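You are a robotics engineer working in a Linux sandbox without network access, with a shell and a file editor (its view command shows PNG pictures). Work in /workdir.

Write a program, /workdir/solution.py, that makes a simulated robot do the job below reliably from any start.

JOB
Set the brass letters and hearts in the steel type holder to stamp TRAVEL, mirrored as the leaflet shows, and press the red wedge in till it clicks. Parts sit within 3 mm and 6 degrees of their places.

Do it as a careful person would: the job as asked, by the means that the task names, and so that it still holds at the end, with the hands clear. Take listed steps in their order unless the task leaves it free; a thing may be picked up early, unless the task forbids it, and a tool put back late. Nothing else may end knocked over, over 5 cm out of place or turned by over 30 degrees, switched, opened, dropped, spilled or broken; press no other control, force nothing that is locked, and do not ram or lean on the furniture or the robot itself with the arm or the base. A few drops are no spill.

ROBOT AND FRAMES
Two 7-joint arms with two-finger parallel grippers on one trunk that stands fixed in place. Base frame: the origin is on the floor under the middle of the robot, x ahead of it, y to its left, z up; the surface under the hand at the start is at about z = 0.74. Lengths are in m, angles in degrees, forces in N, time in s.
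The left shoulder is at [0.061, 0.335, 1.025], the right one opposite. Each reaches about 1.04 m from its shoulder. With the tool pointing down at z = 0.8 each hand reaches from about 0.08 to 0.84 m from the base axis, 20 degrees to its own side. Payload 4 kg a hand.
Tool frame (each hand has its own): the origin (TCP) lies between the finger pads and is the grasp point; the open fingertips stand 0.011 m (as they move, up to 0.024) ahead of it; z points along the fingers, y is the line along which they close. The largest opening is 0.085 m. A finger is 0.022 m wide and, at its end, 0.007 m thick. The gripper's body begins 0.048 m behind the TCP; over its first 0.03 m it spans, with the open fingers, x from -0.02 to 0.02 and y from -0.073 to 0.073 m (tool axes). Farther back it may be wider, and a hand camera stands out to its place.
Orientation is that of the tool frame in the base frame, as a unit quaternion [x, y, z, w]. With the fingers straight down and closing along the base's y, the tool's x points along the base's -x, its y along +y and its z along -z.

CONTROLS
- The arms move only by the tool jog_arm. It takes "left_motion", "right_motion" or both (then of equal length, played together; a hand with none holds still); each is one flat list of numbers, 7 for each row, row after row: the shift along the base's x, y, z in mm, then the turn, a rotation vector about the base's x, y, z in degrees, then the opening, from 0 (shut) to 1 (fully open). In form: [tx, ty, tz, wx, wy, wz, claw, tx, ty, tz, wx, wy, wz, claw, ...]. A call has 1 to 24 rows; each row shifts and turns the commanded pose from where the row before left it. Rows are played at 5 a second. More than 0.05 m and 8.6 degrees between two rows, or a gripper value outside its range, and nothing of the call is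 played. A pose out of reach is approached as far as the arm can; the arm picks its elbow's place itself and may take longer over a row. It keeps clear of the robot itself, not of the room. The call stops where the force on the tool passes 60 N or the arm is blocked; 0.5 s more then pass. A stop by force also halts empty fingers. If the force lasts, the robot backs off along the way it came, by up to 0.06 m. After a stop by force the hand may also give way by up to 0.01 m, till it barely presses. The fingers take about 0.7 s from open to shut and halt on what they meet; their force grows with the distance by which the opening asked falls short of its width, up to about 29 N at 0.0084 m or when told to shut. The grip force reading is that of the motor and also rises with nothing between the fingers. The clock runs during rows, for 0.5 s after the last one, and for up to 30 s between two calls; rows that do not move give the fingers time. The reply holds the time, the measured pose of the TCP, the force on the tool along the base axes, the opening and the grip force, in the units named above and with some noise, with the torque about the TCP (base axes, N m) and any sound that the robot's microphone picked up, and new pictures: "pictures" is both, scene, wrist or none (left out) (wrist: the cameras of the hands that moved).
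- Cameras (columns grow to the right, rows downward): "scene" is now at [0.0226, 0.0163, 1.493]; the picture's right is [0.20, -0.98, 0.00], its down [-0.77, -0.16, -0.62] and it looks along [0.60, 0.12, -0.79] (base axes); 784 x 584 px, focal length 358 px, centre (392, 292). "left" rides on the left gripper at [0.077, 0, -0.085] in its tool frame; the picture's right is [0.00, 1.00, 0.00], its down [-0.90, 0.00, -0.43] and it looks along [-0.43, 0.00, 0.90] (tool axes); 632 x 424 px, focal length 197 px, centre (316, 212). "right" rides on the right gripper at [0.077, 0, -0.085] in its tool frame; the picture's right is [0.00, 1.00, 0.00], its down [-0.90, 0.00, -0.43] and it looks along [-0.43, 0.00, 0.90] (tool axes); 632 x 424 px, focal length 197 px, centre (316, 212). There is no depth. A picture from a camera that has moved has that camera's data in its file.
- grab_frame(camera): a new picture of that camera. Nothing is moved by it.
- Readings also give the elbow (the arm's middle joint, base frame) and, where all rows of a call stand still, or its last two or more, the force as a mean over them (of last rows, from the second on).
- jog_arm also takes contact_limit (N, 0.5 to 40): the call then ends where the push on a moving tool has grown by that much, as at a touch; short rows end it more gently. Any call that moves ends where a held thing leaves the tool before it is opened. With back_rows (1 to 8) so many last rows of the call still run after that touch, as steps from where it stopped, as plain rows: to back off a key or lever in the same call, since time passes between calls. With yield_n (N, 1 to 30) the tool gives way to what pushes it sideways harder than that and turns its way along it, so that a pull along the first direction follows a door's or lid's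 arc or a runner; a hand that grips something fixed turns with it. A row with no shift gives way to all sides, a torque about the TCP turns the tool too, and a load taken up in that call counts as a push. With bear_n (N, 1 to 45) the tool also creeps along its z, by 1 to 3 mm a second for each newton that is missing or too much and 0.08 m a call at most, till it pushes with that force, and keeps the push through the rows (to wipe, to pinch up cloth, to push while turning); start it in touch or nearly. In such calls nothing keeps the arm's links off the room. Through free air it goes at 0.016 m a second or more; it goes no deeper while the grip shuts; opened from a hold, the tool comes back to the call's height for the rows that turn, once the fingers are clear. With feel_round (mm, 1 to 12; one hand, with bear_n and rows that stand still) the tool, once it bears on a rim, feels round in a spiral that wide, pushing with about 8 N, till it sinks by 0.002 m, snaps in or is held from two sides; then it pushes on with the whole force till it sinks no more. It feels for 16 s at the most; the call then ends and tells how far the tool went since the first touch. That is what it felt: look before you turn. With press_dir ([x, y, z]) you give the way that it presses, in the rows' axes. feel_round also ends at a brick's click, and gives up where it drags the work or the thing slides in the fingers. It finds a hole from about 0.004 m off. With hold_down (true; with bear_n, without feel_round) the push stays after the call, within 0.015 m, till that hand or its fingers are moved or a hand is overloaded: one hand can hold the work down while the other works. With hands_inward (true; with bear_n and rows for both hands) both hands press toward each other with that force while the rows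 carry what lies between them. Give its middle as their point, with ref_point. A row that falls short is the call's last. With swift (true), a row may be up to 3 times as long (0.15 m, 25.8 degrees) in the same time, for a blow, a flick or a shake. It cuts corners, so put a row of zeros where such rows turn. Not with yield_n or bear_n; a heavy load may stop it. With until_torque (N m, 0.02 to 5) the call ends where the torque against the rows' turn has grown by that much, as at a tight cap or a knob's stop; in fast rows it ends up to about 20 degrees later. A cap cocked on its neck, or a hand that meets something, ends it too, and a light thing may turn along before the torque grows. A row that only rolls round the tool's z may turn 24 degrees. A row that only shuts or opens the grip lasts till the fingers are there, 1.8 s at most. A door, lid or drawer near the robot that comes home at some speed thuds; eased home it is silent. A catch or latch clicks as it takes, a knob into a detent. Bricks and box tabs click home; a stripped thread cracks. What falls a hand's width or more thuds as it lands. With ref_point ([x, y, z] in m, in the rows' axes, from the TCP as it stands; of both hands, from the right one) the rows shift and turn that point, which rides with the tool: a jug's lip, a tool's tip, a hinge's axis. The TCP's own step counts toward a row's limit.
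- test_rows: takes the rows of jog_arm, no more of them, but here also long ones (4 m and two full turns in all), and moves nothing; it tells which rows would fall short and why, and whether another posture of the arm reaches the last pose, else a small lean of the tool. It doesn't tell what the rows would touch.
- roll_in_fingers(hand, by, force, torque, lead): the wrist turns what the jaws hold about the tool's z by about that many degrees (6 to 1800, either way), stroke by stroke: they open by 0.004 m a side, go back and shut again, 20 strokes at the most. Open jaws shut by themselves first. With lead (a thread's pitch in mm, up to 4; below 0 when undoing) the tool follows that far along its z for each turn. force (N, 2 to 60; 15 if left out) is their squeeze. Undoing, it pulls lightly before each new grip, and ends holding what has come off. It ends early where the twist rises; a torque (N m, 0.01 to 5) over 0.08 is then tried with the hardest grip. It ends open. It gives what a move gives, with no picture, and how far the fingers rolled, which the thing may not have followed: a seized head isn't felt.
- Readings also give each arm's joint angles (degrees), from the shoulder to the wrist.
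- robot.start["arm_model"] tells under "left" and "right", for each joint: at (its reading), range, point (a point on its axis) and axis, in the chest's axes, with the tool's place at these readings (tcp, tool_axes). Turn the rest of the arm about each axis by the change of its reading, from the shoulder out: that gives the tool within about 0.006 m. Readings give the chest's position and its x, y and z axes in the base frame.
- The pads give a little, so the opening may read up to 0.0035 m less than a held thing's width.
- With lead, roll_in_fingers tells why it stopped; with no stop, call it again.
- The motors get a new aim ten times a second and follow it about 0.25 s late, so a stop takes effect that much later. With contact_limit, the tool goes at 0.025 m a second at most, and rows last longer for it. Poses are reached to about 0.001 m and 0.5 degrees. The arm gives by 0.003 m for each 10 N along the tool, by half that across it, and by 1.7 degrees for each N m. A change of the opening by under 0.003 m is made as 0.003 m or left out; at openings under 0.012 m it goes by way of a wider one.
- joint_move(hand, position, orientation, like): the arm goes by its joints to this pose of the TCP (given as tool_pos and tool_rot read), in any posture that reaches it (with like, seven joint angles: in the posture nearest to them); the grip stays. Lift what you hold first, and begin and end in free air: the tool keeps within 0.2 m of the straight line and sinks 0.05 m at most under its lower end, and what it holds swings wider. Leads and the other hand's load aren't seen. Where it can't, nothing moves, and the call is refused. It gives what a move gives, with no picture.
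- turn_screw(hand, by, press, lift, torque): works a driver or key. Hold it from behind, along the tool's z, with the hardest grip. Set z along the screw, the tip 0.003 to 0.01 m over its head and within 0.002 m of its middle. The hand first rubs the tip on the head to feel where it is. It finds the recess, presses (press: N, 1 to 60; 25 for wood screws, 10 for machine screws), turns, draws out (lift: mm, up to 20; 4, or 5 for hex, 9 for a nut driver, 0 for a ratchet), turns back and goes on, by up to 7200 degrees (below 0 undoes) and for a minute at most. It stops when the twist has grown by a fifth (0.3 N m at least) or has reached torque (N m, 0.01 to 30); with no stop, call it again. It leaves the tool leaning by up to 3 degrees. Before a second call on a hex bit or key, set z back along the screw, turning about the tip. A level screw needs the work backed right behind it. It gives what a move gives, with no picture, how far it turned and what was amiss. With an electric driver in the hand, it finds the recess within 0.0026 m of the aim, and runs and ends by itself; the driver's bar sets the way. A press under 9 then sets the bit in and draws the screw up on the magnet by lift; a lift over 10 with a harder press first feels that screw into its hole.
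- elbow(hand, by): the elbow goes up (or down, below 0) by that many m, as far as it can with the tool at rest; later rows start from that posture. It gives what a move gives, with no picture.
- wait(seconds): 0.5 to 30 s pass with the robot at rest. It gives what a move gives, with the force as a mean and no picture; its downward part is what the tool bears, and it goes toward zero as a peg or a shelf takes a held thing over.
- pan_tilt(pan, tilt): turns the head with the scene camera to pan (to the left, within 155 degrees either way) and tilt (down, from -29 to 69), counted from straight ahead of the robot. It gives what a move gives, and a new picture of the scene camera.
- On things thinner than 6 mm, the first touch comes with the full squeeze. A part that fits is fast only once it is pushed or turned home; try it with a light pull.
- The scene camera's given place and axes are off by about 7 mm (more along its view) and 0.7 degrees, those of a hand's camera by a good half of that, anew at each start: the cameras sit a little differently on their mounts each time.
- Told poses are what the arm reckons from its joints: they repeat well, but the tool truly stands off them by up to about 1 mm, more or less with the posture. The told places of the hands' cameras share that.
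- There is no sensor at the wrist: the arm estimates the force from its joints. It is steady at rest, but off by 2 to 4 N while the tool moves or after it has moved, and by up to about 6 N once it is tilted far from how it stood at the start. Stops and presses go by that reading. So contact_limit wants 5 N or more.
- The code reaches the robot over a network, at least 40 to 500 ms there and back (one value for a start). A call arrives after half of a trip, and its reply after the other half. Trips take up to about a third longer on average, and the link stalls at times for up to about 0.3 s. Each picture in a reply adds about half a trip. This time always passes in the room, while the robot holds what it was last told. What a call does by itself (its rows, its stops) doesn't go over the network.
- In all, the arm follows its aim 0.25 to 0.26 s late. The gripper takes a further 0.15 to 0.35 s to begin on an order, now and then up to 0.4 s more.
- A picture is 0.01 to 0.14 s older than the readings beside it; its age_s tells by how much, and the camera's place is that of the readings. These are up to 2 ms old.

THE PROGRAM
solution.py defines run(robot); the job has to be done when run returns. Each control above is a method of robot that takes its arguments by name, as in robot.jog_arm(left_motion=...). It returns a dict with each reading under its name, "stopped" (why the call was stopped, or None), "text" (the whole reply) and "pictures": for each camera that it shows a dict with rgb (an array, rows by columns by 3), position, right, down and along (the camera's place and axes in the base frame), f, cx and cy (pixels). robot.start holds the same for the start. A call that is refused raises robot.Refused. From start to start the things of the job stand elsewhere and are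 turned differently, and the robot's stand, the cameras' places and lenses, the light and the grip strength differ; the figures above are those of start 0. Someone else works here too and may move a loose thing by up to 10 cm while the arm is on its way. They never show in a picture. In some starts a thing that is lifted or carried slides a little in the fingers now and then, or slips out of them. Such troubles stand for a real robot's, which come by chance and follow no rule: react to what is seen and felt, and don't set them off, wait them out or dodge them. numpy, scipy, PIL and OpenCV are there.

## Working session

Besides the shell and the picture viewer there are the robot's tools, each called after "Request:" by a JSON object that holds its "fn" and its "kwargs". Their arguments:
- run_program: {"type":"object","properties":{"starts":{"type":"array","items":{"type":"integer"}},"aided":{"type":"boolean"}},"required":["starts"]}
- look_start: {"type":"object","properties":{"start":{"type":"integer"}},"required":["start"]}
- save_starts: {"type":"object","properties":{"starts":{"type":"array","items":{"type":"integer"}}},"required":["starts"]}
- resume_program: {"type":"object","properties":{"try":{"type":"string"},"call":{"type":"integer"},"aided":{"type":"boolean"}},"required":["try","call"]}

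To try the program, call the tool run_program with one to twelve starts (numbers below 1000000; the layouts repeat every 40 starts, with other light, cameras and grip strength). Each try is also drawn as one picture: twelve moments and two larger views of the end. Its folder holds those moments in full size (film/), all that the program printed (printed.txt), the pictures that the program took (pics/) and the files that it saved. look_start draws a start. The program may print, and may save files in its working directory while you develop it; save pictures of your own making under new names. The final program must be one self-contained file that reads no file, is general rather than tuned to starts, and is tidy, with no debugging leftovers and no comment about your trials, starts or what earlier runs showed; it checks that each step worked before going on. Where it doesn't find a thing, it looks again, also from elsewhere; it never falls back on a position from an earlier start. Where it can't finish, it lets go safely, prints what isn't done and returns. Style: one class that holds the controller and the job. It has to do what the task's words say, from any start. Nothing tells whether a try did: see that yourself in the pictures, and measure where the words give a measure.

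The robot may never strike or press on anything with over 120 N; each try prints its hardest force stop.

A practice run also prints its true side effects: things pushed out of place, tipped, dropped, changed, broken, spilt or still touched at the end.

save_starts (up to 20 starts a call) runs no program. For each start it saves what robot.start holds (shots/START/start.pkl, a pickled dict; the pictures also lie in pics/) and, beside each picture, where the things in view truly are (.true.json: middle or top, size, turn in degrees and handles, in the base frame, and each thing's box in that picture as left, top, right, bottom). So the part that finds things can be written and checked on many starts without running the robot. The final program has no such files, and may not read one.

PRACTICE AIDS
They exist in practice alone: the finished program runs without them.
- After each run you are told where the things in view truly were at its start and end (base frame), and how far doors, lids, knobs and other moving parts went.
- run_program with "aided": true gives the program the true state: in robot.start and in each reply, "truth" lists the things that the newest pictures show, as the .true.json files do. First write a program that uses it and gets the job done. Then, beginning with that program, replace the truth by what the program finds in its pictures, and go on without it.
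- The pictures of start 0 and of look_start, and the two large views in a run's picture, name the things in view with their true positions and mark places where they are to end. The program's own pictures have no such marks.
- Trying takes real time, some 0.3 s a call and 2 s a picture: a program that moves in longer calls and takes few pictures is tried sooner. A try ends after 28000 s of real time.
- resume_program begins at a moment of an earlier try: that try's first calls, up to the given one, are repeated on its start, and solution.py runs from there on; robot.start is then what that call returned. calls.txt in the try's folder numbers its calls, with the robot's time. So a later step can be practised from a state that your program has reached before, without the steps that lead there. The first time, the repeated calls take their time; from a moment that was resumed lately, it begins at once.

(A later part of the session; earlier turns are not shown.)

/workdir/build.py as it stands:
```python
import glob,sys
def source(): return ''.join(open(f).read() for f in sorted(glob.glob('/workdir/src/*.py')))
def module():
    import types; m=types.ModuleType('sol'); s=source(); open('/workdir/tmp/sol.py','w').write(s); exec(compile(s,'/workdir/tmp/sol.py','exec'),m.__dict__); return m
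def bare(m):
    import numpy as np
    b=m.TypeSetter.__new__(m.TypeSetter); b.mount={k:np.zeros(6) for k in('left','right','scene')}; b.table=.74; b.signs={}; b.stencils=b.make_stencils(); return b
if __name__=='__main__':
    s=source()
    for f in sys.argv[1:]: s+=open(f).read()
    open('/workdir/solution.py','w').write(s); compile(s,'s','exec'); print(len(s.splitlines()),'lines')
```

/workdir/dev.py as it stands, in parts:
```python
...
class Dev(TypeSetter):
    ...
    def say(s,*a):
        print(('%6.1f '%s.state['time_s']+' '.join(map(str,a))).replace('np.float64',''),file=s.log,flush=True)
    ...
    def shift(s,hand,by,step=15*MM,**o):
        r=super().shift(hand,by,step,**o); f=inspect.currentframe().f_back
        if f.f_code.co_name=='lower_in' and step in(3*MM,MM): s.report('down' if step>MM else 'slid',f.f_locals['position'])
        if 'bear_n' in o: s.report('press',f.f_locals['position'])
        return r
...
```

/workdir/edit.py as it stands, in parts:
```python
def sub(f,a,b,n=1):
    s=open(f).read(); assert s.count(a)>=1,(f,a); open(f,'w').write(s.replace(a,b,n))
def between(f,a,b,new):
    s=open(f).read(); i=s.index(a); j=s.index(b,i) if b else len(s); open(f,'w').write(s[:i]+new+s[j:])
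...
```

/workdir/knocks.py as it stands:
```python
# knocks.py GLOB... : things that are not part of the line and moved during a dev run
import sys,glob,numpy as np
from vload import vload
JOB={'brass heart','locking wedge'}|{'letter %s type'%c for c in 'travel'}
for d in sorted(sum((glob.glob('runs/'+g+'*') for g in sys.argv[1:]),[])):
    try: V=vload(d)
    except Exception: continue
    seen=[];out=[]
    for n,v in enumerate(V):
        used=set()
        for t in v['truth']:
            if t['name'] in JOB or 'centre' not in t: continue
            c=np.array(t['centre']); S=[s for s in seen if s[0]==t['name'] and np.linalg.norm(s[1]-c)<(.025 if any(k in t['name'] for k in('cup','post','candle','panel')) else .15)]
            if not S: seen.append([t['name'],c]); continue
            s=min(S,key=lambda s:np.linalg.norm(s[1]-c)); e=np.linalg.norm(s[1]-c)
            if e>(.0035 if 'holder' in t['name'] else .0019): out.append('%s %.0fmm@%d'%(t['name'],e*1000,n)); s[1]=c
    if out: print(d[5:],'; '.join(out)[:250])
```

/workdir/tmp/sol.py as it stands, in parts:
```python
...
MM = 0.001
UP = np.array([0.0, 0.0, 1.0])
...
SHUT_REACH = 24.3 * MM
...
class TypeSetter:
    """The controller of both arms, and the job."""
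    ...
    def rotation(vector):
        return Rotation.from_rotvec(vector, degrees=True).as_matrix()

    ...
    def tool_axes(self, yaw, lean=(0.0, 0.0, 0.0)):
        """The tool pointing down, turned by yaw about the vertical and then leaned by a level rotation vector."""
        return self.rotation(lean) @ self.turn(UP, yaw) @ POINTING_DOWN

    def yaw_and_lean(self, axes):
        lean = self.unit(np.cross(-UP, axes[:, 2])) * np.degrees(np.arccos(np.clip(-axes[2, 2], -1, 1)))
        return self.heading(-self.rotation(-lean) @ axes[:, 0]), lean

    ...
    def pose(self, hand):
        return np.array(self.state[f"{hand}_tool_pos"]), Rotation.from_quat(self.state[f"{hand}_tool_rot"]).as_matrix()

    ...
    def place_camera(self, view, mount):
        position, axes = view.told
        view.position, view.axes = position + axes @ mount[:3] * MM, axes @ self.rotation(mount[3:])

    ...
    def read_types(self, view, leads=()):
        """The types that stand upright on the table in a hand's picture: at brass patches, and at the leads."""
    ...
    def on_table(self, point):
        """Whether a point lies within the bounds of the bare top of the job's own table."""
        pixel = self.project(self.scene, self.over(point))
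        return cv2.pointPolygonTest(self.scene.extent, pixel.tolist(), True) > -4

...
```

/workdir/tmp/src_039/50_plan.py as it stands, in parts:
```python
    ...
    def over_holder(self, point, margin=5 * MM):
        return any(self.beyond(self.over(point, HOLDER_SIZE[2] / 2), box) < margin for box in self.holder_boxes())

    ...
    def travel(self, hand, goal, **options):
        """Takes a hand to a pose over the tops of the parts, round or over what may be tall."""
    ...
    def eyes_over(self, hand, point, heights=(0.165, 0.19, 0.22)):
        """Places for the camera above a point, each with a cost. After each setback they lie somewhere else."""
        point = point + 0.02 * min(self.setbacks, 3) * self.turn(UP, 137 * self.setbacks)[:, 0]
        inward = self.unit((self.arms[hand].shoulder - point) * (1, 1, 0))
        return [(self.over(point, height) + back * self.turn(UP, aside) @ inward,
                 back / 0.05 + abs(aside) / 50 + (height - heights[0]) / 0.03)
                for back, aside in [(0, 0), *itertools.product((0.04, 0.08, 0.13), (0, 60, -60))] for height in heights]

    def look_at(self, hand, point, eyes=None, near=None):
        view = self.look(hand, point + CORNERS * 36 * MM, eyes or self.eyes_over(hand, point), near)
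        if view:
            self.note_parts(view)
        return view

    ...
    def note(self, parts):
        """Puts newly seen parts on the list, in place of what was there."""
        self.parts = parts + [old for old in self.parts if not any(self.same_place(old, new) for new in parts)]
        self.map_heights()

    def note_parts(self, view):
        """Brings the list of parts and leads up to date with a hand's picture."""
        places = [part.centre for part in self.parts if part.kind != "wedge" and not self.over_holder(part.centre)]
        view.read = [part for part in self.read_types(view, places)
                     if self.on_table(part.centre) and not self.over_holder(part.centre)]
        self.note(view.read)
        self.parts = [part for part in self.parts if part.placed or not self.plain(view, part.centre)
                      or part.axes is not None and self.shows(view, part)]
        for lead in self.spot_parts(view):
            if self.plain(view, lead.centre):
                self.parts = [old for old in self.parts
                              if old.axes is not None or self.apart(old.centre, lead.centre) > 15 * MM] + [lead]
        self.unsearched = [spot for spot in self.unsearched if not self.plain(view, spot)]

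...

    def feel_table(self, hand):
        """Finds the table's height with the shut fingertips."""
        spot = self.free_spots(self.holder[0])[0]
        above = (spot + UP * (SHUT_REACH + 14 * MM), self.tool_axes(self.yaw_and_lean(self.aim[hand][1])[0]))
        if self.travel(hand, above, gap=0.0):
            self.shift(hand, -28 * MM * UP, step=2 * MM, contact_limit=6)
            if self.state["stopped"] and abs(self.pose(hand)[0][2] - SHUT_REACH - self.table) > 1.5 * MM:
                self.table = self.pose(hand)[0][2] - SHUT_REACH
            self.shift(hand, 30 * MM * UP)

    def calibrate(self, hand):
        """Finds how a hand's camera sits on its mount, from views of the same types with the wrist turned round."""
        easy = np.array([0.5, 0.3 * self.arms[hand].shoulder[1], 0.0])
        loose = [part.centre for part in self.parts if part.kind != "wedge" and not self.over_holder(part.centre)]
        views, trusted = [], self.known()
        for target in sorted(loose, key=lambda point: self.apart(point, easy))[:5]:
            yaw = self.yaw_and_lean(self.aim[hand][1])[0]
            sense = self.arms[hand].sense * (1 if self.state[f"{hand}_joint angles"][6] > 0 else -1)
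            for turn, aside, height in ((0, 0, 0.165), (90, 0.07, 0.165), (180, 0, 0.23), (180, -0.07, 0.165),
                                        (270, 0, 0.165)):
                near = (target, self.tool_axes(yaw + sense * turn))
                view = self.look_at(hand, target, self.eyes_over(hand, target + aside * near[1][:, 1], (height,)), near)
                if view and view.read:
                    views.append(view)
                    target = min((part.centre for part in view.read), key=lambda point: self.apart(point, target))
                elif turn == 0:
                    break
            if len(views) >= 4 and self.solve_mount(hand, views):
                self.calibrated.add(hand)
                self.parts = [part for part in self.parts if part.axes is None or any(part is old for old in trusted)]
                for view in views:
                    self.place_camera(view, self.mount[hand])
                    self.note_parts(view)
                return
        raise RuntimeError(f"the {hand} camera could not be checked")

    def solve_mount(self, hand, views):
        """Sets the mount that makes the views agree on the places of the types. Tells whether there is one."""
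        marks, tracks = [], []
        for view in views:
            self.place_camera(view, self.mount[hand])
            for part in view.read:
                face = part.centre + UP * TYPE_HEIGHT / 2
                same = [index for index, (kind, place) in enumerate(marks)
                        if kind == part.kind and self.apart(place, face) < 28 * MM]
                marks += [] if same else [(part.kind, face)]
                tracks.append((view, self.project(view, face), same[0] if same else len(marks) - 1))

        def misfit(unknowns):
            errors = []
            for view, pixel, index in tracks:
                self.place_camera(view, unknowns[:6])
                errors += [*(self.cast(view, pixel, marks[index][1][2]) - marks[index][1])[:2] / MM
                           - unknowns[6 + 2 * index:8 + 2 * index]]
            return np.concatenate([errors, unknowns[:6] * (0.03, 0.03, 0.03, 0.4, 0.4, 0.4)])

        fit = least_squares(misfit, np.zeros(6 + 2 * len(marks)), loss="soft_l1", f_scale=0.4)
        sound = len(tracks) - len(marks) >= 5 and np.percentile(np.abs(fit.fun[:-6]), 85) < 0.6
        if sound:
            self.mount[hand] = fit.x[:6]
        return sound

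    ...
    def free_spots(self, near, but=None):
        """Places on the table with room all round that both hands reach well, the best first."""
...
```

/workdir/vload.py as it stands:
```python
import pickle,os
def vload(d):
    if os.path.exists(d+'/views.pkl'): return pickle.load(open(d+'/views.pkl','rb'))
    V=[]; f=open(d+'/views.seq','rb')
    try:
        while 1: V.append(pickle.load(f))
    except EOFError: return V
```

```bash
cd /workdir
python - <<'E'
from edit import *
between(P,'''    def note_parts(self, view):''','''        self.note(view.read)''','''    def read_loose(self, view):
        """The types that a hand's picture shows upright on the job's table."""
        places = [part.centre for part in self.parts if part.kind != "wedge" and not self.over_holder(part.centre)]
        return [part for part in self.read_types(view, places)
                if self.on_table(part.centre) and not self.over_holder(part.centre)]

    def note_parts(self, view):
        """Brings the list of parts and leads up to date with a hand's picture."""
        view.read = self.read_loose(view)
''')
between(P,'''    def feel_table(self, hand):''','''    def calibrate(self, hand):''','''    def feel_table(self, hand):
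        """Checks the table's height with the shut fingertips. Another height counts once two touches agree on it."""
        heights = [self.table]
        for spot in self.free_spots(self.holder[0]):
            above = (spot + UP * (SHUT_REACH + 14 * MM), self.tool_axes(self.yaw_and_lean(self.aim[hand][1])[0]))
            if self.travel(hand, above, gap=0.0):
                self.shift(hand, -28 * MM * UP, step=2 * MM, contact_limit=6)
                felt = self.pose(hand)[0][2] - SHUT_REACH if self.state["stopped"] else np.nan
                self.shift(hand, 30 * MM * UP)
                for height in heights:
                    if abs(height - felt) < 1.5 * MM:
                        self.table = height
                        return
                heights.append(felt)

    def match_scale(self, view):
        """Moves a camera's mount along its view to where the signs in a picture have their true size."""
        def legibility(mount):
            self.place_camera(view, mount)
            return sum(part.match - 0.85 for part in self.read_loose(view))

        mounts = [np.array([0.0, 0.0, along, 0.0, 0.0, 0.0]) for along in (0, -9, 9, -18, 18, -27, 27)]
        self.mount[view.camera] = max(mounts, key=legibility)
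        self.place_camera(view, self.mount[view.camera])

''')
sub(P,'''                view = self.look_at(hand, target, self.eyes_over(hand, target + aside * near[1][:, 1], (height,)), near)
                if view and view.read:
''','''                view = self.look_at(hand, target, self.eyes_over(hand, target + aside * near[1][:, 1], (height,)), near)
                if view and not views:
                    self.match_scale(view)
                    self.note_parts(view)
                if view and view.read:
''')
sub(P,'''        fit = least_squares(misfit, np.zeros(6 + 2 * len(marks)), loss="soft_l1", f_scale=0.4)''','''        fit = least_squares(misfit, np.append(self.mount[hand], np.zeros(2 * len(marks))), loss="soft_l1", f_scale=0.4)''')
E
cat edit.py; grep -n "def note_parts" -B8 -A8 src/50_plan.py; grep -n "def match_scale" -A42 src/50_plan.py; awk 'length>120' src/*.py; sed -n 70,120p dev.py
```

```text
def sub(f,a,b,n=1):
    s=open(f).read(); assert s.count(a)>=1,(f,a); open(f,'w').write(s.replace(a,b,n))
def between(f,a,b,new):
    s=open(f).read(); i=s.index(a); j=s.index(b,i) if b else len(s); open(f,'w').write(s[:i]+new+s[j:])
H,M,V,P,J=['/workdir/src/%s.py'%n for n in('10_head','30_motion','40_vision','50_plan','60_job')]
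208-        self.map_heights()
209-
210-    def read_loose(self, view):
211-        """The types that a hand's picture shows upright on the job's table."""
212-        places = [part.centre for part in self.parts if part.kind != "wedge" and not self.over_holder(part.centre)]
213-        return [part for part in self.read_types(view, places)
214-                if self.on_table(part.centre) and not self.over_holder(part.centre)]
215-
216:    def note_parts(self, view):
217-        """Brings the list of parts and leads up to date with a hand's picture."""
218-        view.read = self.read_loose(view)
219-        self.note(view.read)
220-        self.parts = [part for part in self.parts if part.placed or not self.plain(view, part.centre)
221-                      or part.axes is not None and self.shows(view, part)]
222-        for lead in self.spot_parts(view):
223-            if self.plain(view, lead.centre):
224-                self.parts = [old for old in self.parts
258:    def match_scale(self, view):
259-        """Moves a camera's mount along its view to where the signs in a picture have their true size."""
260-        def legibility(mount):
261-            self.place_camera(view, mount)
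262-            return sum(part.match - 0.85 for part in self.read_loose(view))
263-
264-        mounts = [np.array([0.0, 0.0, along, 0.0, 0.0, 0.0]) for along in (0, -9, 9, -18, 18, -27, 27)]
265-        self.mount[view.camera] = max(mounts, key=legibility)
266-        self.place_camera(view, self.mount[view.camera])
267-
268-    def calibrate(self, hand):
269-        """Finds how a hand's camera sits on its mount, from views of the same types with the wrist turned round."""
270-        easy = np.array([0.5, 0.3 * self.arms[hand].shoulder[1], 0.0])
271-        loose = [part.centre for part in self.parts if part.kind != "wedge" and not self.over_holder(part.centre)]
272-        views, trusted = [], self.known()
273-        for target in sorted(loose, key=lambda point: self.apart(point, easy))[:5]:
274-            yaw = self.yaw_and_lean(self.aim[hand][1])[0]
275-            sense = self.arms[hand].sense * (1 if self.state[f"{hand}_joint angles"][6] > 0 else -1)
276-            for turn, aside, height in ((0, 0, 0.165), (90, 0.07, 0.165), (180, 0, 0.23), (180, -0.07, 0.165),
277-                                        (270, 0, 0.165)):
278-                near = (target, self.tool_axes(yaw + sense * turn))
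279-                view = self.look_at(hand, target, self.eyes_over(hand, target + aside * near[1][:, 1], (height,)), near)
280-                if view and not views:
281-                    self.match_scale(view)
282-                    self.note_parts(view)
283-                if view and view.read:
284-                    views.append(view)
285-                    target = min((part.centre for part in view.read), key=lambda point: self.apart(point, target))
286-                elif turn == 0:
287-                    break
288-            if len(views) >= 4 and self.solve_mount(hand, views):
289-                self.calibrated.add(hand)
290-                self.parts = [part for part in self.parts if part.axes is None or any(part is old for old in trusted)]
291-                for view in views:
292-                    self.place_camera(view, self.mount[hand])
293-                    self.note_parts(view)
294-                return
295-        raise RuntimeError(f"the {hand} camera could not be checked")
296-
297-    def solve_mount(self, hand, views):
298-        """Sets the mount that makes the views agree on the places of the types. Tells whether there is one."""
299-        marks, tracks = [], []
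300-        for view in views:
        a=s.state[h+'_joint angles']; r=super().lift_elbow(h)
        if r: s.say('!! ELBOW',h,np.round(a).astype(int).tolist(),np.round(s.state[h+'_joint angles']).astype(int).tolist())
        return r
    def untwist(s,h):
        a=s.state[h+'_joint angles']; super().untwist(h); s.say('!! UNTWIST',a,s.state[h+'_joint angles'])
    def read_line(s,h):
        v=super().read_line(h); s.report('line',v); return v
    def shift(s,hand,by,step=15*MM,**o):
        r=super().shift(hand,by,step,**o); f=inspect.currentframe().f_back
        if f.f_code.co_name=='lower_in' and step in(3*MM,MM): s.report('down' if step>MM else 'slid',f.f_locals['position'])
        if 'bear_n' in o: s.report('press',f.f_locals['position'])
        return r
    def report(s,what,v):
        h=s.held and s.held.hand
        if what=='plan':
            if not v: return s.say('!! no plan/confirm')
            y,l=s.yaw_and_lean(v.pose[1]); s.say('PLAN',v.part.kind,v.hand,'goal' if v.goal else 'insert',v.part.centre.round(3),'cost %.1f yaw %.0f lean %.0f open %.0f'%(v.cost,y,np.linalg.norm(l),v.opening/MM),'match %.2f'%v.part.match,s.err(v.part),np.round(s.state[v.hand+'_joint angles'][:3]))
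        elif what=='seat': s.say('  seat',None if v is None else (((v[0]-s.held.seat[0])/MM).round(1),s.rotation_vector(v[1]@s.held.seat[1].T).round(1)))
        elif what in('down','slid'): s.say('  '+what,((s.pose(h)[0]-v)@s.holder[1]/MM).round(1),s.force(h),s.state['stopped'] and 'STOP')
        elif what=='press':
            h=[k for k in HANDS if k not in s.parked][0]; s.say('  press',((s.pose(h)[0]-v)@s.holder[1]/MM).round(1),s.force(h),s.clicked,(s.pose(h)[1][:,2]@s.holder[1])[:2].round(2))
        elif what=='line': s.say('LINE',s.count,' '.join('%s(%.1f,%.1f,%.0f)'%(p.kind,(c[0]-s.place_of(min(i,8))[0][0])/MM,c[1]/MM,s.heading(a[:,0])) for i,(p,c,a) in enumerate(s.in_line())))
def run(robot):
    d=Dev(robot)
    try: d.run()
    except Exception: print(traceback.format_exc()[-900:]); d.say(traceback.format_exc())
    print('pics',len(d.views),'cpu',round(time.process_time()-d.t0),'MB',resource.getrusage(0).ru_maxrss>>10)
```

```bash
cd /workdir; cat > devcam.py <<'E'

_develop=TypeSetter.develop
def _dev(s,camera,picture):
    if not hasattr(s,'camerr'):
        r=np.random.default_rng(int(abs(s.robot.start['left_tool_pos'][0])*1e5)); s.camerr={}
        for c in('left','right','scene'):
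            k=1.5 if c=='scene' else 1
            s.camerr[c]=(k*np.array([*r.choice([-7,7],2),r.choice([-20,20])])*MM,k*r.choice([-.6,.6],3))
        s.say('camerr',{c:(e[0]/MM,e[1]) for c,e in s.camerr.items()})
    p=dict(picture); A=np.array([p[n] for n in('right','down','along')]).T; d,w=s.camerr[camera]
    p['position']=np.array(p['position'])+A@d; A=A@s.rotation(w); p['right'],p['down'],p['along']=A.T
    return _develop(s,camera,p)
TypeSetter.develop=_dev
E
python build.py dev.py devcam.py
```

```text
1727 lines
```

Request:
{"fn": "run_program", "kwargs": {"starts": [302,305,313,316,326,330], "aided": true}}

```text
start 302: the program ran to its end; ended at 647 s after 359 calls; force stops 0; side effects: none; picture: runs/049_start302/film.png
truly, at the start (base frame, m): brass heart middle [0.535, -0.11, 0.752], turned -132.0 degrees; letter l type middle [0.676, -0.08, 0.752], turned 123.0 degrees; letter e type middle [0.739, -0.063, 0.752], turned 16.0 degrees; letter v type middle [0.773, 0.15, 0.752], turned -86.0 degrees; letter a type middle [0.726, -0.165, 0.752], turned 125.0 degrees; letter r type middle [0.457, 0.123, 0.752], turned -109.0 degrees; letter t type middle [0.752, -0.294, 0.752], turned 94.0 degrees; brass heart middle [0.761, -0.244, 0.752], turned 44.0 degrees; locking wedge middle [0.512, 0.071, 0.748], turned 47.0 degrees; corner post middle [0.6, -0.43, 0.798], turned -90.0 degrees; corner post middle [0.6, -0.49, 0.798], turned -90.0 degrees; corner post middle [0.66, -0.43, 0.798], turned -90.0 degrees; letter k type middle [0.605, -0.19, 0.752], turned -88.0 degrees; corner post middle [0.66, -0.49, 0.798], turned -90.0 degrees; post holder middle [0.63, -0.46, 0.75], turned -90.0 degrees; steel type holder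 middle [0.61, 0.018, 0.749], turned -90.0 degrees
truly, at the end (base frame, m): brass heart middle [0.61, 0.051, 0.76], turned -90.0 degrees; letter l type middle [0.61, 0.035, 0.76], turned -90.0 degrees; letter e type middle [0.61, 0.018, 0.76], turned -90.0 degrees; letter v type middle [0.61, 0.0, 0.76], turned -90.0 degrees; letter a type middle [0.61, -0.02, 0.76], turned -90.0 degrees; letter r type middle [0.61, -0.04, 0.76], turned -90.0 degrees; letter t type middle [0.61, -0.057, 0.76], turned -90.0 degrees; brass heart middle [0.61, -0.073, 0.76], turned -90.0 degrees; locking wedge middle [0.61, -0.09, 0.759], turned -90.0 degrees; brass candle cup middle [0.405, 0.518, 0.752], turned 180.0 degrees; brass candle cup middle [0.405, 0.446, 0.752], turned 180.0 degrees; brass candle cup middle [0.465, 0.482, 0.752], turned 180.0 degrees; five figure middle [0.57, 0.518, 0.776], turned -90.0 degrees; corner post middle [0.6, -0.49, 0.798], turned -90.0 degrees; heart figure middle [0.57, 0.45, 0.769], turned -90.0 degrees; figure block middle [0.57, 0.518, 0.748], turned -90.0 degrees
TRAVEL is set, and the wedge has clicked.
pics 74 cpu 45 MB 238

start 305: the program ran to its end; ended at 800 s after 406 calls; force stops 0; side effects: none; picture: runs/049_start305/film.png
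truly, at the start (base frame, m): brass heart middle [0.651, 0.271, 0.752], turned 32.0 degrees; letter l type middle [0.532, -0.143, 0.752], turned 175.0 degrees; letter e type middle [0.708, -0.383, 0.752], turned -19.0 degrees; letter v type middle [0.749, 0.235, 0.752], turned -9.0 degrees; letter a type middle [0.662, -0.296, 0.752], turned -70.0 degrees; letter r type middle [0.545, 0.144, 0.752], turned 145.0 degrees; letter t type middle [0.535, -0.194, 0.752], turned 111.0 degrees; brass heart middle [0.737, -0.106, 0.752], turned -110.0 degrees; locking wedge middle [0.676, 0.086, 0.748], turned -178.0 degrees; letter k type middle [0.605, -0.24, 0.752], turned -88.0 degrees; corner post middle [0.6, -0.48, 0.798], turned -90.0 degrees; corner post middle [0.66, -0.48, 0.798], turned -90.0 degrees; corner post middle [0.6, -0.54, 0.798], turned -90.0 degrees; letter f type middle [0.705, -0.17, 0.752], turned -93.0 degrees; steel type holder middle [0.61, -0.032, 0.749], turned -90.0 degrees; post holder middle [0.63, -0.51, 0.75], turned -90.0 degrees
truly, at the end (base frame, m): brass heart middle [0.611, -0.123, 0.76], turned -90.0 degrees; letter l type middle [0.611, -0.015, 0.76], turned -90.0 degrees; letter e type middle [0.611, -0.032, 0.76], turned -90.0 degrees; letter v type middle [0.611, -0.05, 0.76], turned -90.0 degrees; letter a type middle [0.611, -0.07, 0.76], turned -90.0 degrees; letter r type middle [0.611, -0.09, 0.76], turned -90.0 degrees; letter t type middle [0.61, -0.107, 0.76], turned -90.0 degrees; brass heart middle [0.611, 0.001, 0.76], turned -90.0 degrees; locking wedge middle [0.61, -0.14, 0.759], turned 90.0 degrees; brass candle cup middle [0.405, 0.54, 0.752], turned 180.0 degrees; brass candle cup middle [0.405, 0.468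, 0.752], turned 180.0 degrees; brass candle cup middle [0.465, 0.504, 0.752], turned 180.0 degrees; brass candle cup middle [0.405, 0.396, 0.752], turned 180.0 degrees; brass candle cup middle [0.465, 0.432, 0.752], turned 180.0 degrees; flower figure middle [0.57, 0.536, 0.773], turned -90.0 degrees; five figure middle [0.57, 0.468, 0.776], turned -90.0 degrees
The L is not in the fingers and has to be picked up again.
TRAVEL is set, and the wedge has clicked.
pics 80 cpu 65 MB 237

start 313: the program ran to its end; ended at 2367 s after 1173 calls; force stops 0; side effects: none; picture: runs/049_start313/film.png
truly, at the start (base frame, m): brass heart middle [0.657, 0.321, 0.752], turned 126.0 degrees; letter l type middle [0.551, 0.166, 0.752], turned -146.0 degrees; letter e type middle [0.5, 0.009, 0.752], turned 138.0 degrees; letter v type middle [0.721, 0.017, 0.752], turned -104.0 degrees; letter a type middle [0.723, 0.224, 0.752], turned 108.0 degrees; letter r type middle [0.55, 0.026, 0.752], turned 128.0 degrees; letter t type middle [0.665, -0.094, 0.752], turned -171.0 degrees; brass heart middle [0.712, -0.125, 0.752], turned 11.0 degrees; locking wedge middle [0.786, 0.158, 0.748], turned -32.0 degrees; brass candle cup middle [0.455, 0.496, 0.752], turned -180.0 degrees; heart figure middle [0.62, 0.5, 0.769], turned -90.0 degrees; brass candle cup middle [0.515, 0.532, 0.752], turned -180.0 degrees; brass candle cup middle [0.455, 0.568, 0.752], turned -180.0 degrees; five figure middle [0.62, 0.568, 0.776], turned -90.0 degrees; brass candle cup middle [0.515, 0.604, 0.752], turned -180.0 degrees; birthday candle middle [0.725, 0.49, 0.785], turned 180.0 degrees
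truly, at the end (base frame, m): brass heart middle [0.661, -0.023, 0.76], turned -90.0 degrees; letter l type middle [0.66, 0.085, 0.76], turned -90.0 degrees; letter e type middle [0.66, 0.069, 0.76], turned -90.0 degrees; letter v type middle [0.66, 0.05, 0.76], turned -90.0 degrees; letter a type middle [0.66, 0.03, 0.76], turned -90.0 degrees; letter r type middle [0.661, 0.011, 0.76], turned -90.0 degrees; letter t type middle [0.661, -0.007, 0.76], turned -90.0 degrees; brass heart middle [0.66, 0.101, 0.76], turned -90.0 degrees; locking wedge middle [0.66, -0.04, 0.759], turned -89.0 degrees; brass candle cup middle [0.455, 0.496, 0.752], turned -180.0 degrees; brass candle cup middle [0.455, 0.568, 0.752], turned -180.0 degrees; brass candle cup middle [0.455, 0.64, 0.752], turned -180.0 degrees; brass candle cup middle [0.515, 0.532, 0.752], turned -180.0 degrees; brass candle cup middle [0.515, 0.604, 0.752], turned -180.0 degrees; heart figure middle [0.62, 0.5, 0.769], turned -90.0 degrees; five figure middle [0.62, 0.568, 0.776], turned -90.0 degrees
TRAVEL is set, and the wedge has clicked.
pics 177 cpu 112 MB 237

start 316: the program ran to its end; ended at 831 s after 394 calls; force stops 0; side effects: none; picture: runs/049_start316/film.png
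truly, at the start (base frame, m): brass heart middle [0.605, 0.243, 0.752], turned -131.0 degrees; letter l type middle [0.758, 0.349, 0.752], turned 58.0 degrees; letter e type middle [0.691, -0.228, 0.752], turned -100.0 degrees; letter v type middle [0.471, 0.259, 0.752], turned 141.0 degrees; letter a type middle [0.566, 0.077, 0.752], turned 172.0 degrees; letter r type middle [0.77, 0.16, 0.752], turned 12.0 degrees; letter t type middle [0.555, -0.248, 0.752], turned 116.0 degrees; brass heart middle [0.6, -0.063, 0.752], turned 96.0 degrees; locking wedge middle [0.792, -0.132, 0.748], turned -170.0 degrees; corner post middle [0.65, -0.38, 0.798], turned -90.0 degrees; corner post middle [0.65, -0.44, 0.798], turned -90.0 degrees; corner post middle [0.71, -0.38, 0.798], turned -90.0 degrees; letter k type middle [0.655, -0.14, 0.752], turned -88.0 degrees; corner post middle [0.71, -0.44, 0.798], turned -90.0 degrees; post holder middle [0.68, -0.41, 0.75], turned -90.0 degrees; steel type holder middle [0.66, 0.068, 0.749], turned -90.0 degrees
truly, at the end (base frame, m): brass heart middle [0.66, -0.023, 0.76], turned -90.0 degrees; letter l type middle [0.66, 0.085, 0.76], turned -90.0 degrees; letter e type middle [0.66, 0.068, 0.76], turned -90.0 degrees; letter v type middle [0.66, 0.05, 0.76], turned -90.0 degrees; letter a type middle [0.66, 0.03, 0.76], turned -90.0 degrees; letter r type middle [0.66, 0.01, 0.76], turned -90.0 degrees; letter t type middle [0.66, -0.007, 0.76], turned -90.0 degrees; brass heart middle [0.66, 0.101, 0.76], turned -90.0 degrees; locking wedge middle [0.66, -0.04, 0.759], turned 90.0 degrees; brass candle cup middle [0.455, 0.496, 0.752], turned 180.0 degrees; brass candle cup middle [0.455, 0.568, 0.752], turned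 180.0 degrees; brass candle cup middle [0.455, 0.64, 0.752], turned 180.0 degrees; brass candle cup middle [0.515, 0.532, 0.752], turned 180.0 degrees; brass candle cup middle [0.515, 0.604, 0.752], turned 180.0 degrees; heart figure middle [0.62, 0.5, 0.769], turned -90.0 degrees; five figure middle [0.62, 0.568, 0.776], turned -90.0 degrees
The V is not in the fingers and has to be picked up again.
The heart is not in the fingers and has to be picked up again.
The wedge is not in the fingers and has to be picked up again.
TRAVEL is set, and the wedge has clicked.
pics 80 cpu 51 MB 239

start 326: the program ran to its end; ended at 680 s after 368 calls; force stops 0; side effects: none; picture: runs/049_start326/film.png
truly, at the start (base frame, m): brass heart middle [0.748, 0.39, 0.752], turned -125.0 degrees; letter l type middle [0.81, 0.047, 0.752], turned 172.0 degrees; letter e type middle [0.591, 0.025, 0.752], turned 180.0 degrees; letter v type middle [0.718, 0.34, 0.752], turned 136.0 degrees; letter a type middle [0.689, -0.174, 0.752], turned 74.0 degrees; letter r type middle [0.74, 0.29, 0.752], turned 157.0 degrees; letter t type middle [0.629, 0.01, 0.752], turned 119.0 degrees; brass heart middle [0.768, -0.142, 0.752], turned -31.0 degrees; locking wedge middle [0.537, 0.168, 0.748], turned -94.0 degrees; letter k type middle [0.705, -0.09, 0.752], turned -88.0 degrees; corner post middle [0.7, -0.33, 0.798], turned -90.0 degrees; corner post middle [0.7, -0.39, 0.798], turned -90.0 degrees; corner post middle [0.76, -0.33, 0.798], turned -90.0 degrees; brass candle cup middle [0.505, 0.546, 0.752], turned 180.0 degrees; steel type holder middle [0.71, 0.118, 0.749], turned -90.0 degrees; post holder middle [0.73, -0.36, 0.75], turned -90.0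 degrees
truly, at the end (base frame, m): brass heart middle [0.711, 0.027, 0.76], turned -90.0 degrees; letter l type middle [0.71, 0.135, 0.76], turned -90.0 degrees; letter e type middle [0.71, 0.118, 0.76], turned -90.0 degrees; letter v type middle [0.71, 0.1, 0.76], turned -90.0 degrees; letter a type middle [0.71, 0.079, 0.76], turned -90.0 degrees; letter r type middle [0.71, 0.06, 0.76], turned -90.0 degrees; letter t type middle [0.71, 0.043, 0.76], turned -90.0 degrees; brass heart middle [0.71, 0.151, 0.76], turned -90.0 degrees; locking wedge middle [0.71, 0.009, 0.759], turned 90.0 degrees; brass candle cup middle [0.505, 0.546, 0.752], turned 180.0 degrees; brass candle cup middle [0.505, 0.618, 0.752], turned 180.0 degrees; brass candle cup middle [0.565, 0.582, 0.752], turned 180.0 degrees; brass candle cup middle [0.505, 0.69, 0.752], turned 180.0 degrees; brass candle cup middle [0.565, 0.654, 0.752], turned 180.0 degrees; heart figure middle [0.67, 0.55, 0.769], turned -90.0 degrees; five figure middle [0.67, 0.618, 0.776], turned -90.0 degrees
TRAVEL is set, and the wedge has clicked.
pics 63 cpu 54 MB 237

start 330: the program ran to its end; ended at 593 s after 328 calls; force stops 0; side effects: none; picture: runs/049_start330/film.png
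truly, at the start (base frame, m): brass heart middle [0.798, 0.28, 0.752], turned -95.0 degrees; letter l type middle [0.666, 0.214, 0.752], turned -57.0 degrees; letter e type middle [0.542, -0.217, 0.752], turned 56.0 degrees; letter v type middle [0.589, 0.359, 0.752], turned 73.0 degrees; letter a type middle [0.699, 0.33, 0.752], turned 12.0 degrees; letter r type middle [0.506, 0.312, 0.752], turned 48.0 degrees; letter t type middle [0.639, -0.129, 0.752], turned -125.0 degrees; brass heart middle [0.443, -0.089, 0.752], turned -161.0 degrees; locking wedge middle [0.483, 0.029, 0.748], turned -136.0 degrees; corner post middle [0.55, -0.33, 0.798], turned -90.0 degrees; corner post middle [0.61, -0.33, 0.798], turned -90.0 degrees; letter k type middle [0.555, -0.09, 0.752], turned -88.0 degrees; corner post middle [0.55, -0.39, 0.798], turned -90.0 degrees; corner post middle [0.61, -0.39, 0.798], turned -90.0 degrees; post holder middle [0.58, -0.36, 0.75], turned -90.0 degrees; star panel middle [0.725, -0.308, 0.789], turned -90.0 degrees
truly, at the end (base frame, m): brass heart middle [0.56, 0.027, 0.76], turned -90.0 degrees; letter l type middle [0.56, 0.135, 0.76], turned -90.0 degrees; letter e type middle [0.56, 0.118, 0.76], turned -90.0 degrees; letter v type middle [0.56, 0.1, 0.76], turned -90.0 degrees; letter a type middle [0.56, 0.079, 0.76], turned -90.0 degrees; letter r type middle [0.56, 0.06, 0.76], turned -90.0 degrees; letter t type middle [0.56, 0.043, 0.76], turned -90.0 degrees; brass heart middle [0.56, 0.151, 0.76], turned -90.0 degrees; locking wedge middle [0.56, 0.009, 0.759], turned 90.0 degrees; brass candle cup middle [0.355, 0.546, 0.752], turned 180.0 degrees; brass candle cup middle [0.355, 0.618, 0.752], turned 180.0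 degrees; brass candle cup middle [0.415, 0.582, 0.752], turned 180.0 degrees; brass candle cup middle [0.415, 0.654, 0.752], turned 180.0 degrees; heart figure middle [0.52, 0.55, 0.769], turned -90.0 degrees; brass candle cup middle [0.355, 0.69, 0.752], turned 180.0 degrees; five figure middle [0.52, 0.618, 0.776], turned -90.0 degrees
TRAVEL is set, and the wedge has clicked.
pics 60 cpu 42 MB 238
```

```bash
cd /workdir; for d in runs/049_*; do echo $d; grep -h "camerr\|mount\|table" $d/log.txt | cut -c1-300 | sed 's/array//g'; done; python knocks.py 049; grep -v "pic \|holder q" runs/049_start313/log.txt | cut -c1-170 | sed -n 1,75p
```

```text
runs/049_start302
   6.0 camerr {'left': (([-7.,  7., 20.]), ([-0.6,  0.6, -0.6])), 'right': (([-7.,  7., 20.]), ([-0.6, -0.6,  0.6])), 'scene': (([10.5, 10.5, 30. ]), ([ 0.9, -0.9, -0.9]))}
  14.9 table 0.74 0.7401
  36.6 mount right True 10 [  6.63 -11.42 -16.67   0.4    0.72  -0.29]
  70.5 mount left False 5 [  0.   0. -18.   0.   0.   0.]
  85.9 mount left True 15 [  8.86  -3.63 -22.07   0.59  -0.81   0.79]
runs/049_start305
   6.6 camerr {'left': (([-7.,  7., 20.]), ([ 0.6,  0.6, -0.6])), 'right': (([-7., -7., 20.]), ([ 0.6,  0.6, -0.6])), 'scene': (([ 10.5,  10.5, -30. ]), ([ 0.9,  0.9, -0.9]))}
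  16.4 table 0.74 0.7397
  35.7 mount right True 14 [  5.7    4.83 -12.89  -0.7   -0.42  -0.02]
  87.8 mount left False 6 [  0.   0. -18.   0.   0.   0.]
 116.9 mount left True 16 [  7.78  -4.3  -18.69  -0.67  -0.25   0.71]
runs/049_start313
  16.4 camerr {'left': (([  7.,   7., -20.]), ([0.6, 0.6, 0.6])), 'right': (([ -7.,   7., -20.]), ([0.6, 0.6, 0.6])), 'scene': (([-10.5, -10.5,  30. ]), ([0.9, 0.9, 0.9]))}
  27.5 table 0.74 0.7395
  54.2 mount left True 14 [ -5.17 -11.14  16.26  -0.35  -0.72  -0.59]
 101.2 mount right True 10 [ 6.44 -8.4  21.78 -0.78 -1.13 -0.47]
runs/049_start316
   5.7 camerr {'left': (([-7.,  7., 20.]), ([-0.6,  0.6,  0.6])), 'right': (([-7., -7., 20.]), ([-0.6, -0.6, -0.6])), 'scene': (([ 10.5, -10.5, -30. ]), ([ 0.9,  0.9, -0.9]))}
  16.4 table 0.74 0.74
  40.6 mount left False 6 [  0.   0. -18.   0.   0.   0.]
  60.6 mount left True 11 [  6.51  -0.9  -22.23   0.66  -0.55  -0.33]
 157.0 mount right True 13 [  3.86   5.82 -20.09   0.98   0.55   0.56]
runs/049_start326
   6.7 camerr {'left': (([ -7.,  -7., -20.]), ([ 0.6,  0.6, -0.6])), 'right': (([-7., -7., 20.]), ([ 0.6, -0.6,  0.6])), 'scene': (([ 10.5, -10.5, -30. ]), ([-0.9,  0.9, -0.9]))}
  16.0 table 0.74 0.7401
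  38.4 mount left True 12 [10.36 11.11 26.36 -0.04 -0.27  0.21]
  87.9 mount right True 12 [  6.89   6.45 -18.88  -0.44   0.14  -0.76]
runs/049_start330
   6.4 camerr {'left': (([ -7.,  -7., -20.]), ([-0.6,  0.6,  0.6])), 'right': (([  7.,   7., -20.]), ([-0.6, -0.6,  0.6])), 'scene': (([-10.5, -10.5,  30. ]), ([0.9, 0.9, 0.9]))}
  15.7 table 0.74 0.7409
  39.6 mount left True 9 [ 7.01  0.46 29.13  1.07 -0.53 -1.15]
 170.3 mount right True 12 [-5.29 -6.37 19.07  0.76  0.38 -0.7 ]
049_start313 leaflet 11mm@166
  16.4 camerr {'left': (array([  7.,   7., -20.]), array([0.6, 0.6, 0.6])), 'right': (array([ -7.,   7., -20.]), array([0.6, 0.6, 0.6])), 'scene': (array([-10.5, -10.5,  
  27.5 table 0.74 0.7395
  54.2 mount left True 14 [ -5.17 -11.14  16.26  -0.35  -0.72  -0.59]
 101.2 mount right True 10 [ 6.44 -8.4  21.78 -0.78 -1.13 -0.47]
 156.3 PLAN heart right goal [ 0.711 -0.124  0.752] cost 0.4 yaw 102 lean 0 open 28 match 0.99 ('err', -1, 1, 0, 1, 'tilt', 0) [33. 67. 34.]
 191.8 PLAN heart left insert [ 0.502 -0.08   0.752] cost 0.0 yaw 91 lean 0 open 35 match 0.99 ('err', 0, 0, 0, 1, 'tilt', 0) [ 23.  49. -26.]
 228.3   down [ 3.3  0.2 10.1] [0.2 0.  1.3] STOP
 235.0   down [ 4.   1.8 10.4] [ 0.7 -0.7  1.3] STOP
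 240.6   down [ 3.2 -0.6 10.1] [ 1.1 -1.  -1.1] STOP
 242.2 !! ASIDE
 255.2 LINE 0 
 264.1 PLAN heart left insert [ 0.5   -0.081  0.752] cost 0.0 yaw -89 lean 0 open 35 match 0.99 ('err', 1, 0, 0, 0, 'tilt', 0) [54. 60. 16.]
 296.7   down [ 2.7  0.5 10. ] [ 0.1 -0.4 -0.1] STOP
 303.5   down [3.6 1.2 9.9] [ 0.6 -0.7  0. ] STOP
 310.3   down [ 3.5 -0.4 10.1] [ 1.9 -1.4  1.4] STOP
 312.0 !! ASIDE
 325.6 LINE 0 
 334.6 PLAN heart left insert [ 0.501 -0.08   0.752] cost 0.0 yaw -89 lean 0 open 35 match 0.99 ('err', 2, 0, 0, 1, 'tilt', 0) [55. 60. 20.]
 361.1   down [ 3.3  0.1 10.2] [0.4 1.6 0.2] STOP
 369.2   down [ 2.9  1.4 10. ] [ 1.2  0.1 -0.3] STOP
 374.8   down [ 2.9 -0.7 10.1] [ 1.1  0.6 -0.2] STOP
 376.4 !! ASIDE
 389.6 LINE 0 
 398.3 PLAN heart left insert [ 0.501 -0.08   0.752] cost 0.0 yaw -89 lean 0 open 35 match 0.99 ('err', 2, 0, 0, 1, 'tilt', 0) [56. 60. 23.]
 429.8   down [ 2.8  0.7 10. ] [2.  0.2 0.8] STOP
 436.5   down [ 3.2  1.5 10.1] [0.2 0.9 1.7] STOP
 444.6   down [ 2.8 -1.2 10.1] [0.3 0.  0.1] STOP
 446.2 !! ASIDE
 459.4 LINE 0 
 468.0 PLAN heart left insert [ 0.501 -0.08   0.752] cost 0.0 yaw -90 lean 0 open 35 match 0.99 ('err', 1, 0, 0, 0, 'tilt', 0) [56. 60. 24.]
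 491.9   down [3.3 0.2 9.8] [ 0.8 -0.4  0.5] STOP
 500.1   down [ 3.1  0.9 10.1] [1.5 0.  0.9] STOP
 504.4   down [ 3.2 -0.4 10. ] [ 2.2  1.  -0.3] STOP
 506.1 !! ASIDE
 519.8 LINE 0 
 531.4 PLAN heart left insert [ 0.589 -0.044  0.752] cost 0.0 yaw -89 lean 0 open 35 match 0.99 ('err', 1, 0, 0, 1, 'tilt', 0) [47. 63. 18.]
 558.1   down [ 2.7  0.8 10.2] [1.7 0.7 1.3] STOP
 562.4   down [3.4 0.4 9.9] [1.1 0.7 1. ] STOP
 567.8   down [ 3.5 -1.2  9.8] [0.3 0.9 0. ] STOP
 569.5 !! ASIDE
 582.7 LINE 0 
 591.6 PLAN heart left insert [ 0.502 -0.08   0.752] cost 0.0 yaw -89 lean 0 open 35 match 0.99 ('err', 2, 0, 0, 0, 'tilt', 0) [56. 60. 23.]
 624.4   down [ 3.6  0.3 10.3] [ 1.8  0.  -0.3] STOP
 632.5   down [2.7 1.2 9.9] [ 3.2  0.1 -0.7] STOP
 636.7   down [ 3.  -1.2 10.2] [ 2.1 -0.3 -0.7] STOP
 638.3 !! ASIDE
 651.8 LINE 0 
 660.7 PLAN heart left insert [ 0.501 -0.08   0.752] cost 0.0 yaw -89 lean 0 open 35 match 0.99 ('err', 1, -1, 0, 1, 'tilt', 0) [56. 60. 24.]
 691.9   down [ 3.5 -0.6 10.1] [ 0.5 -0.5 -1.1] STOP
 696.3   down [ 2.9  1.5 10.1] [-0.4 -1.2  0. ] STOP
 704.3   down [ 2.6 -1.  10. ] [1.2 0.5 0.2] STOP
 706.0 !! ASIDE
 719.6 LINE 0 
 728.4 PLAN heart left insert [ 0.501 -0.08   0.752] cost 0.0 yaw -89 lean 0 open 35 match 0.99 ('err', 2, 0, 0, 1, 'tilt', 0) [57. 61. 25.]
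 756.4   down [ 3.1  0.3 10.1] [ 1.  -1.   0.4] STOP
 764.4   down [3.9 1.7 9.9] [ 0.7 -0.8 -0.1] STOP
 769.9   down [ 2.9 -1.1 10. ] [ 0.8  0.1 -0.7] STOP
 771.6 !! ASIDE
 784.6 LINE 0 
 793.3 PLAN heart left insert [ 0.501 -0.08   0.752] cost 0.0 yaw -89 lean 0 open 35 match 0.99 ('err', 1, 0, 0, 1, 'tilt', 0) [57. 61. 26.]
 828.6   down [ 4.   0.4 10. ] [ 1.  -1.  -0.1] STOP
 836.6   down [3.2 0.3 9.9] [ 2.4 -0.3 -0.6] STOP
 844.5   down [ 3.4 -1.2 10.2] [ 1.8  1.4 -0.4] STOP
 846.2 !! ASIDE
 859.7 LINE 0 
 868.5 PLAN heart left insert [ 0.501 -0.08   0.752] cost 0.0 yaw -90 lean 0 open 35 match 0.99 ('err', 1, 0, 0, 0, 'tilt', 0) [57. 61. 26.]
 900.4   down [ 3.1  1.2 10.1] [ 1.9  0.9 -0.2] STOP
 908.6   down [ 2.5  1.3 10. ] [ 0.7  1.  -0.1] STOP
 915.4   down [ 3.4 -1.3  9.9] [0.9 1.7 0.5] STOP
 917.1 !! ASIDE
 930.3 LINE 0 
 939.1 PLAN heart left insert [ 0.501 -0.08   0.752] cost 0.0 yaw -89 lean 0 open 35 match 0.99 ('err', 2, 0, 0, 0, 'tilt', 0) [58. 61. 27.]
 974.5   down [ 3.4 -0.3 10.1] [-0.2 -0.7  0.7] STOP
 980.0   down [3.7 0.5 9.9] [0.2 0.2 0.5] STOP
 987.9   down [ 4.  -0.8 10. ] [ 0.1 -0.3  0.7] STOP
```

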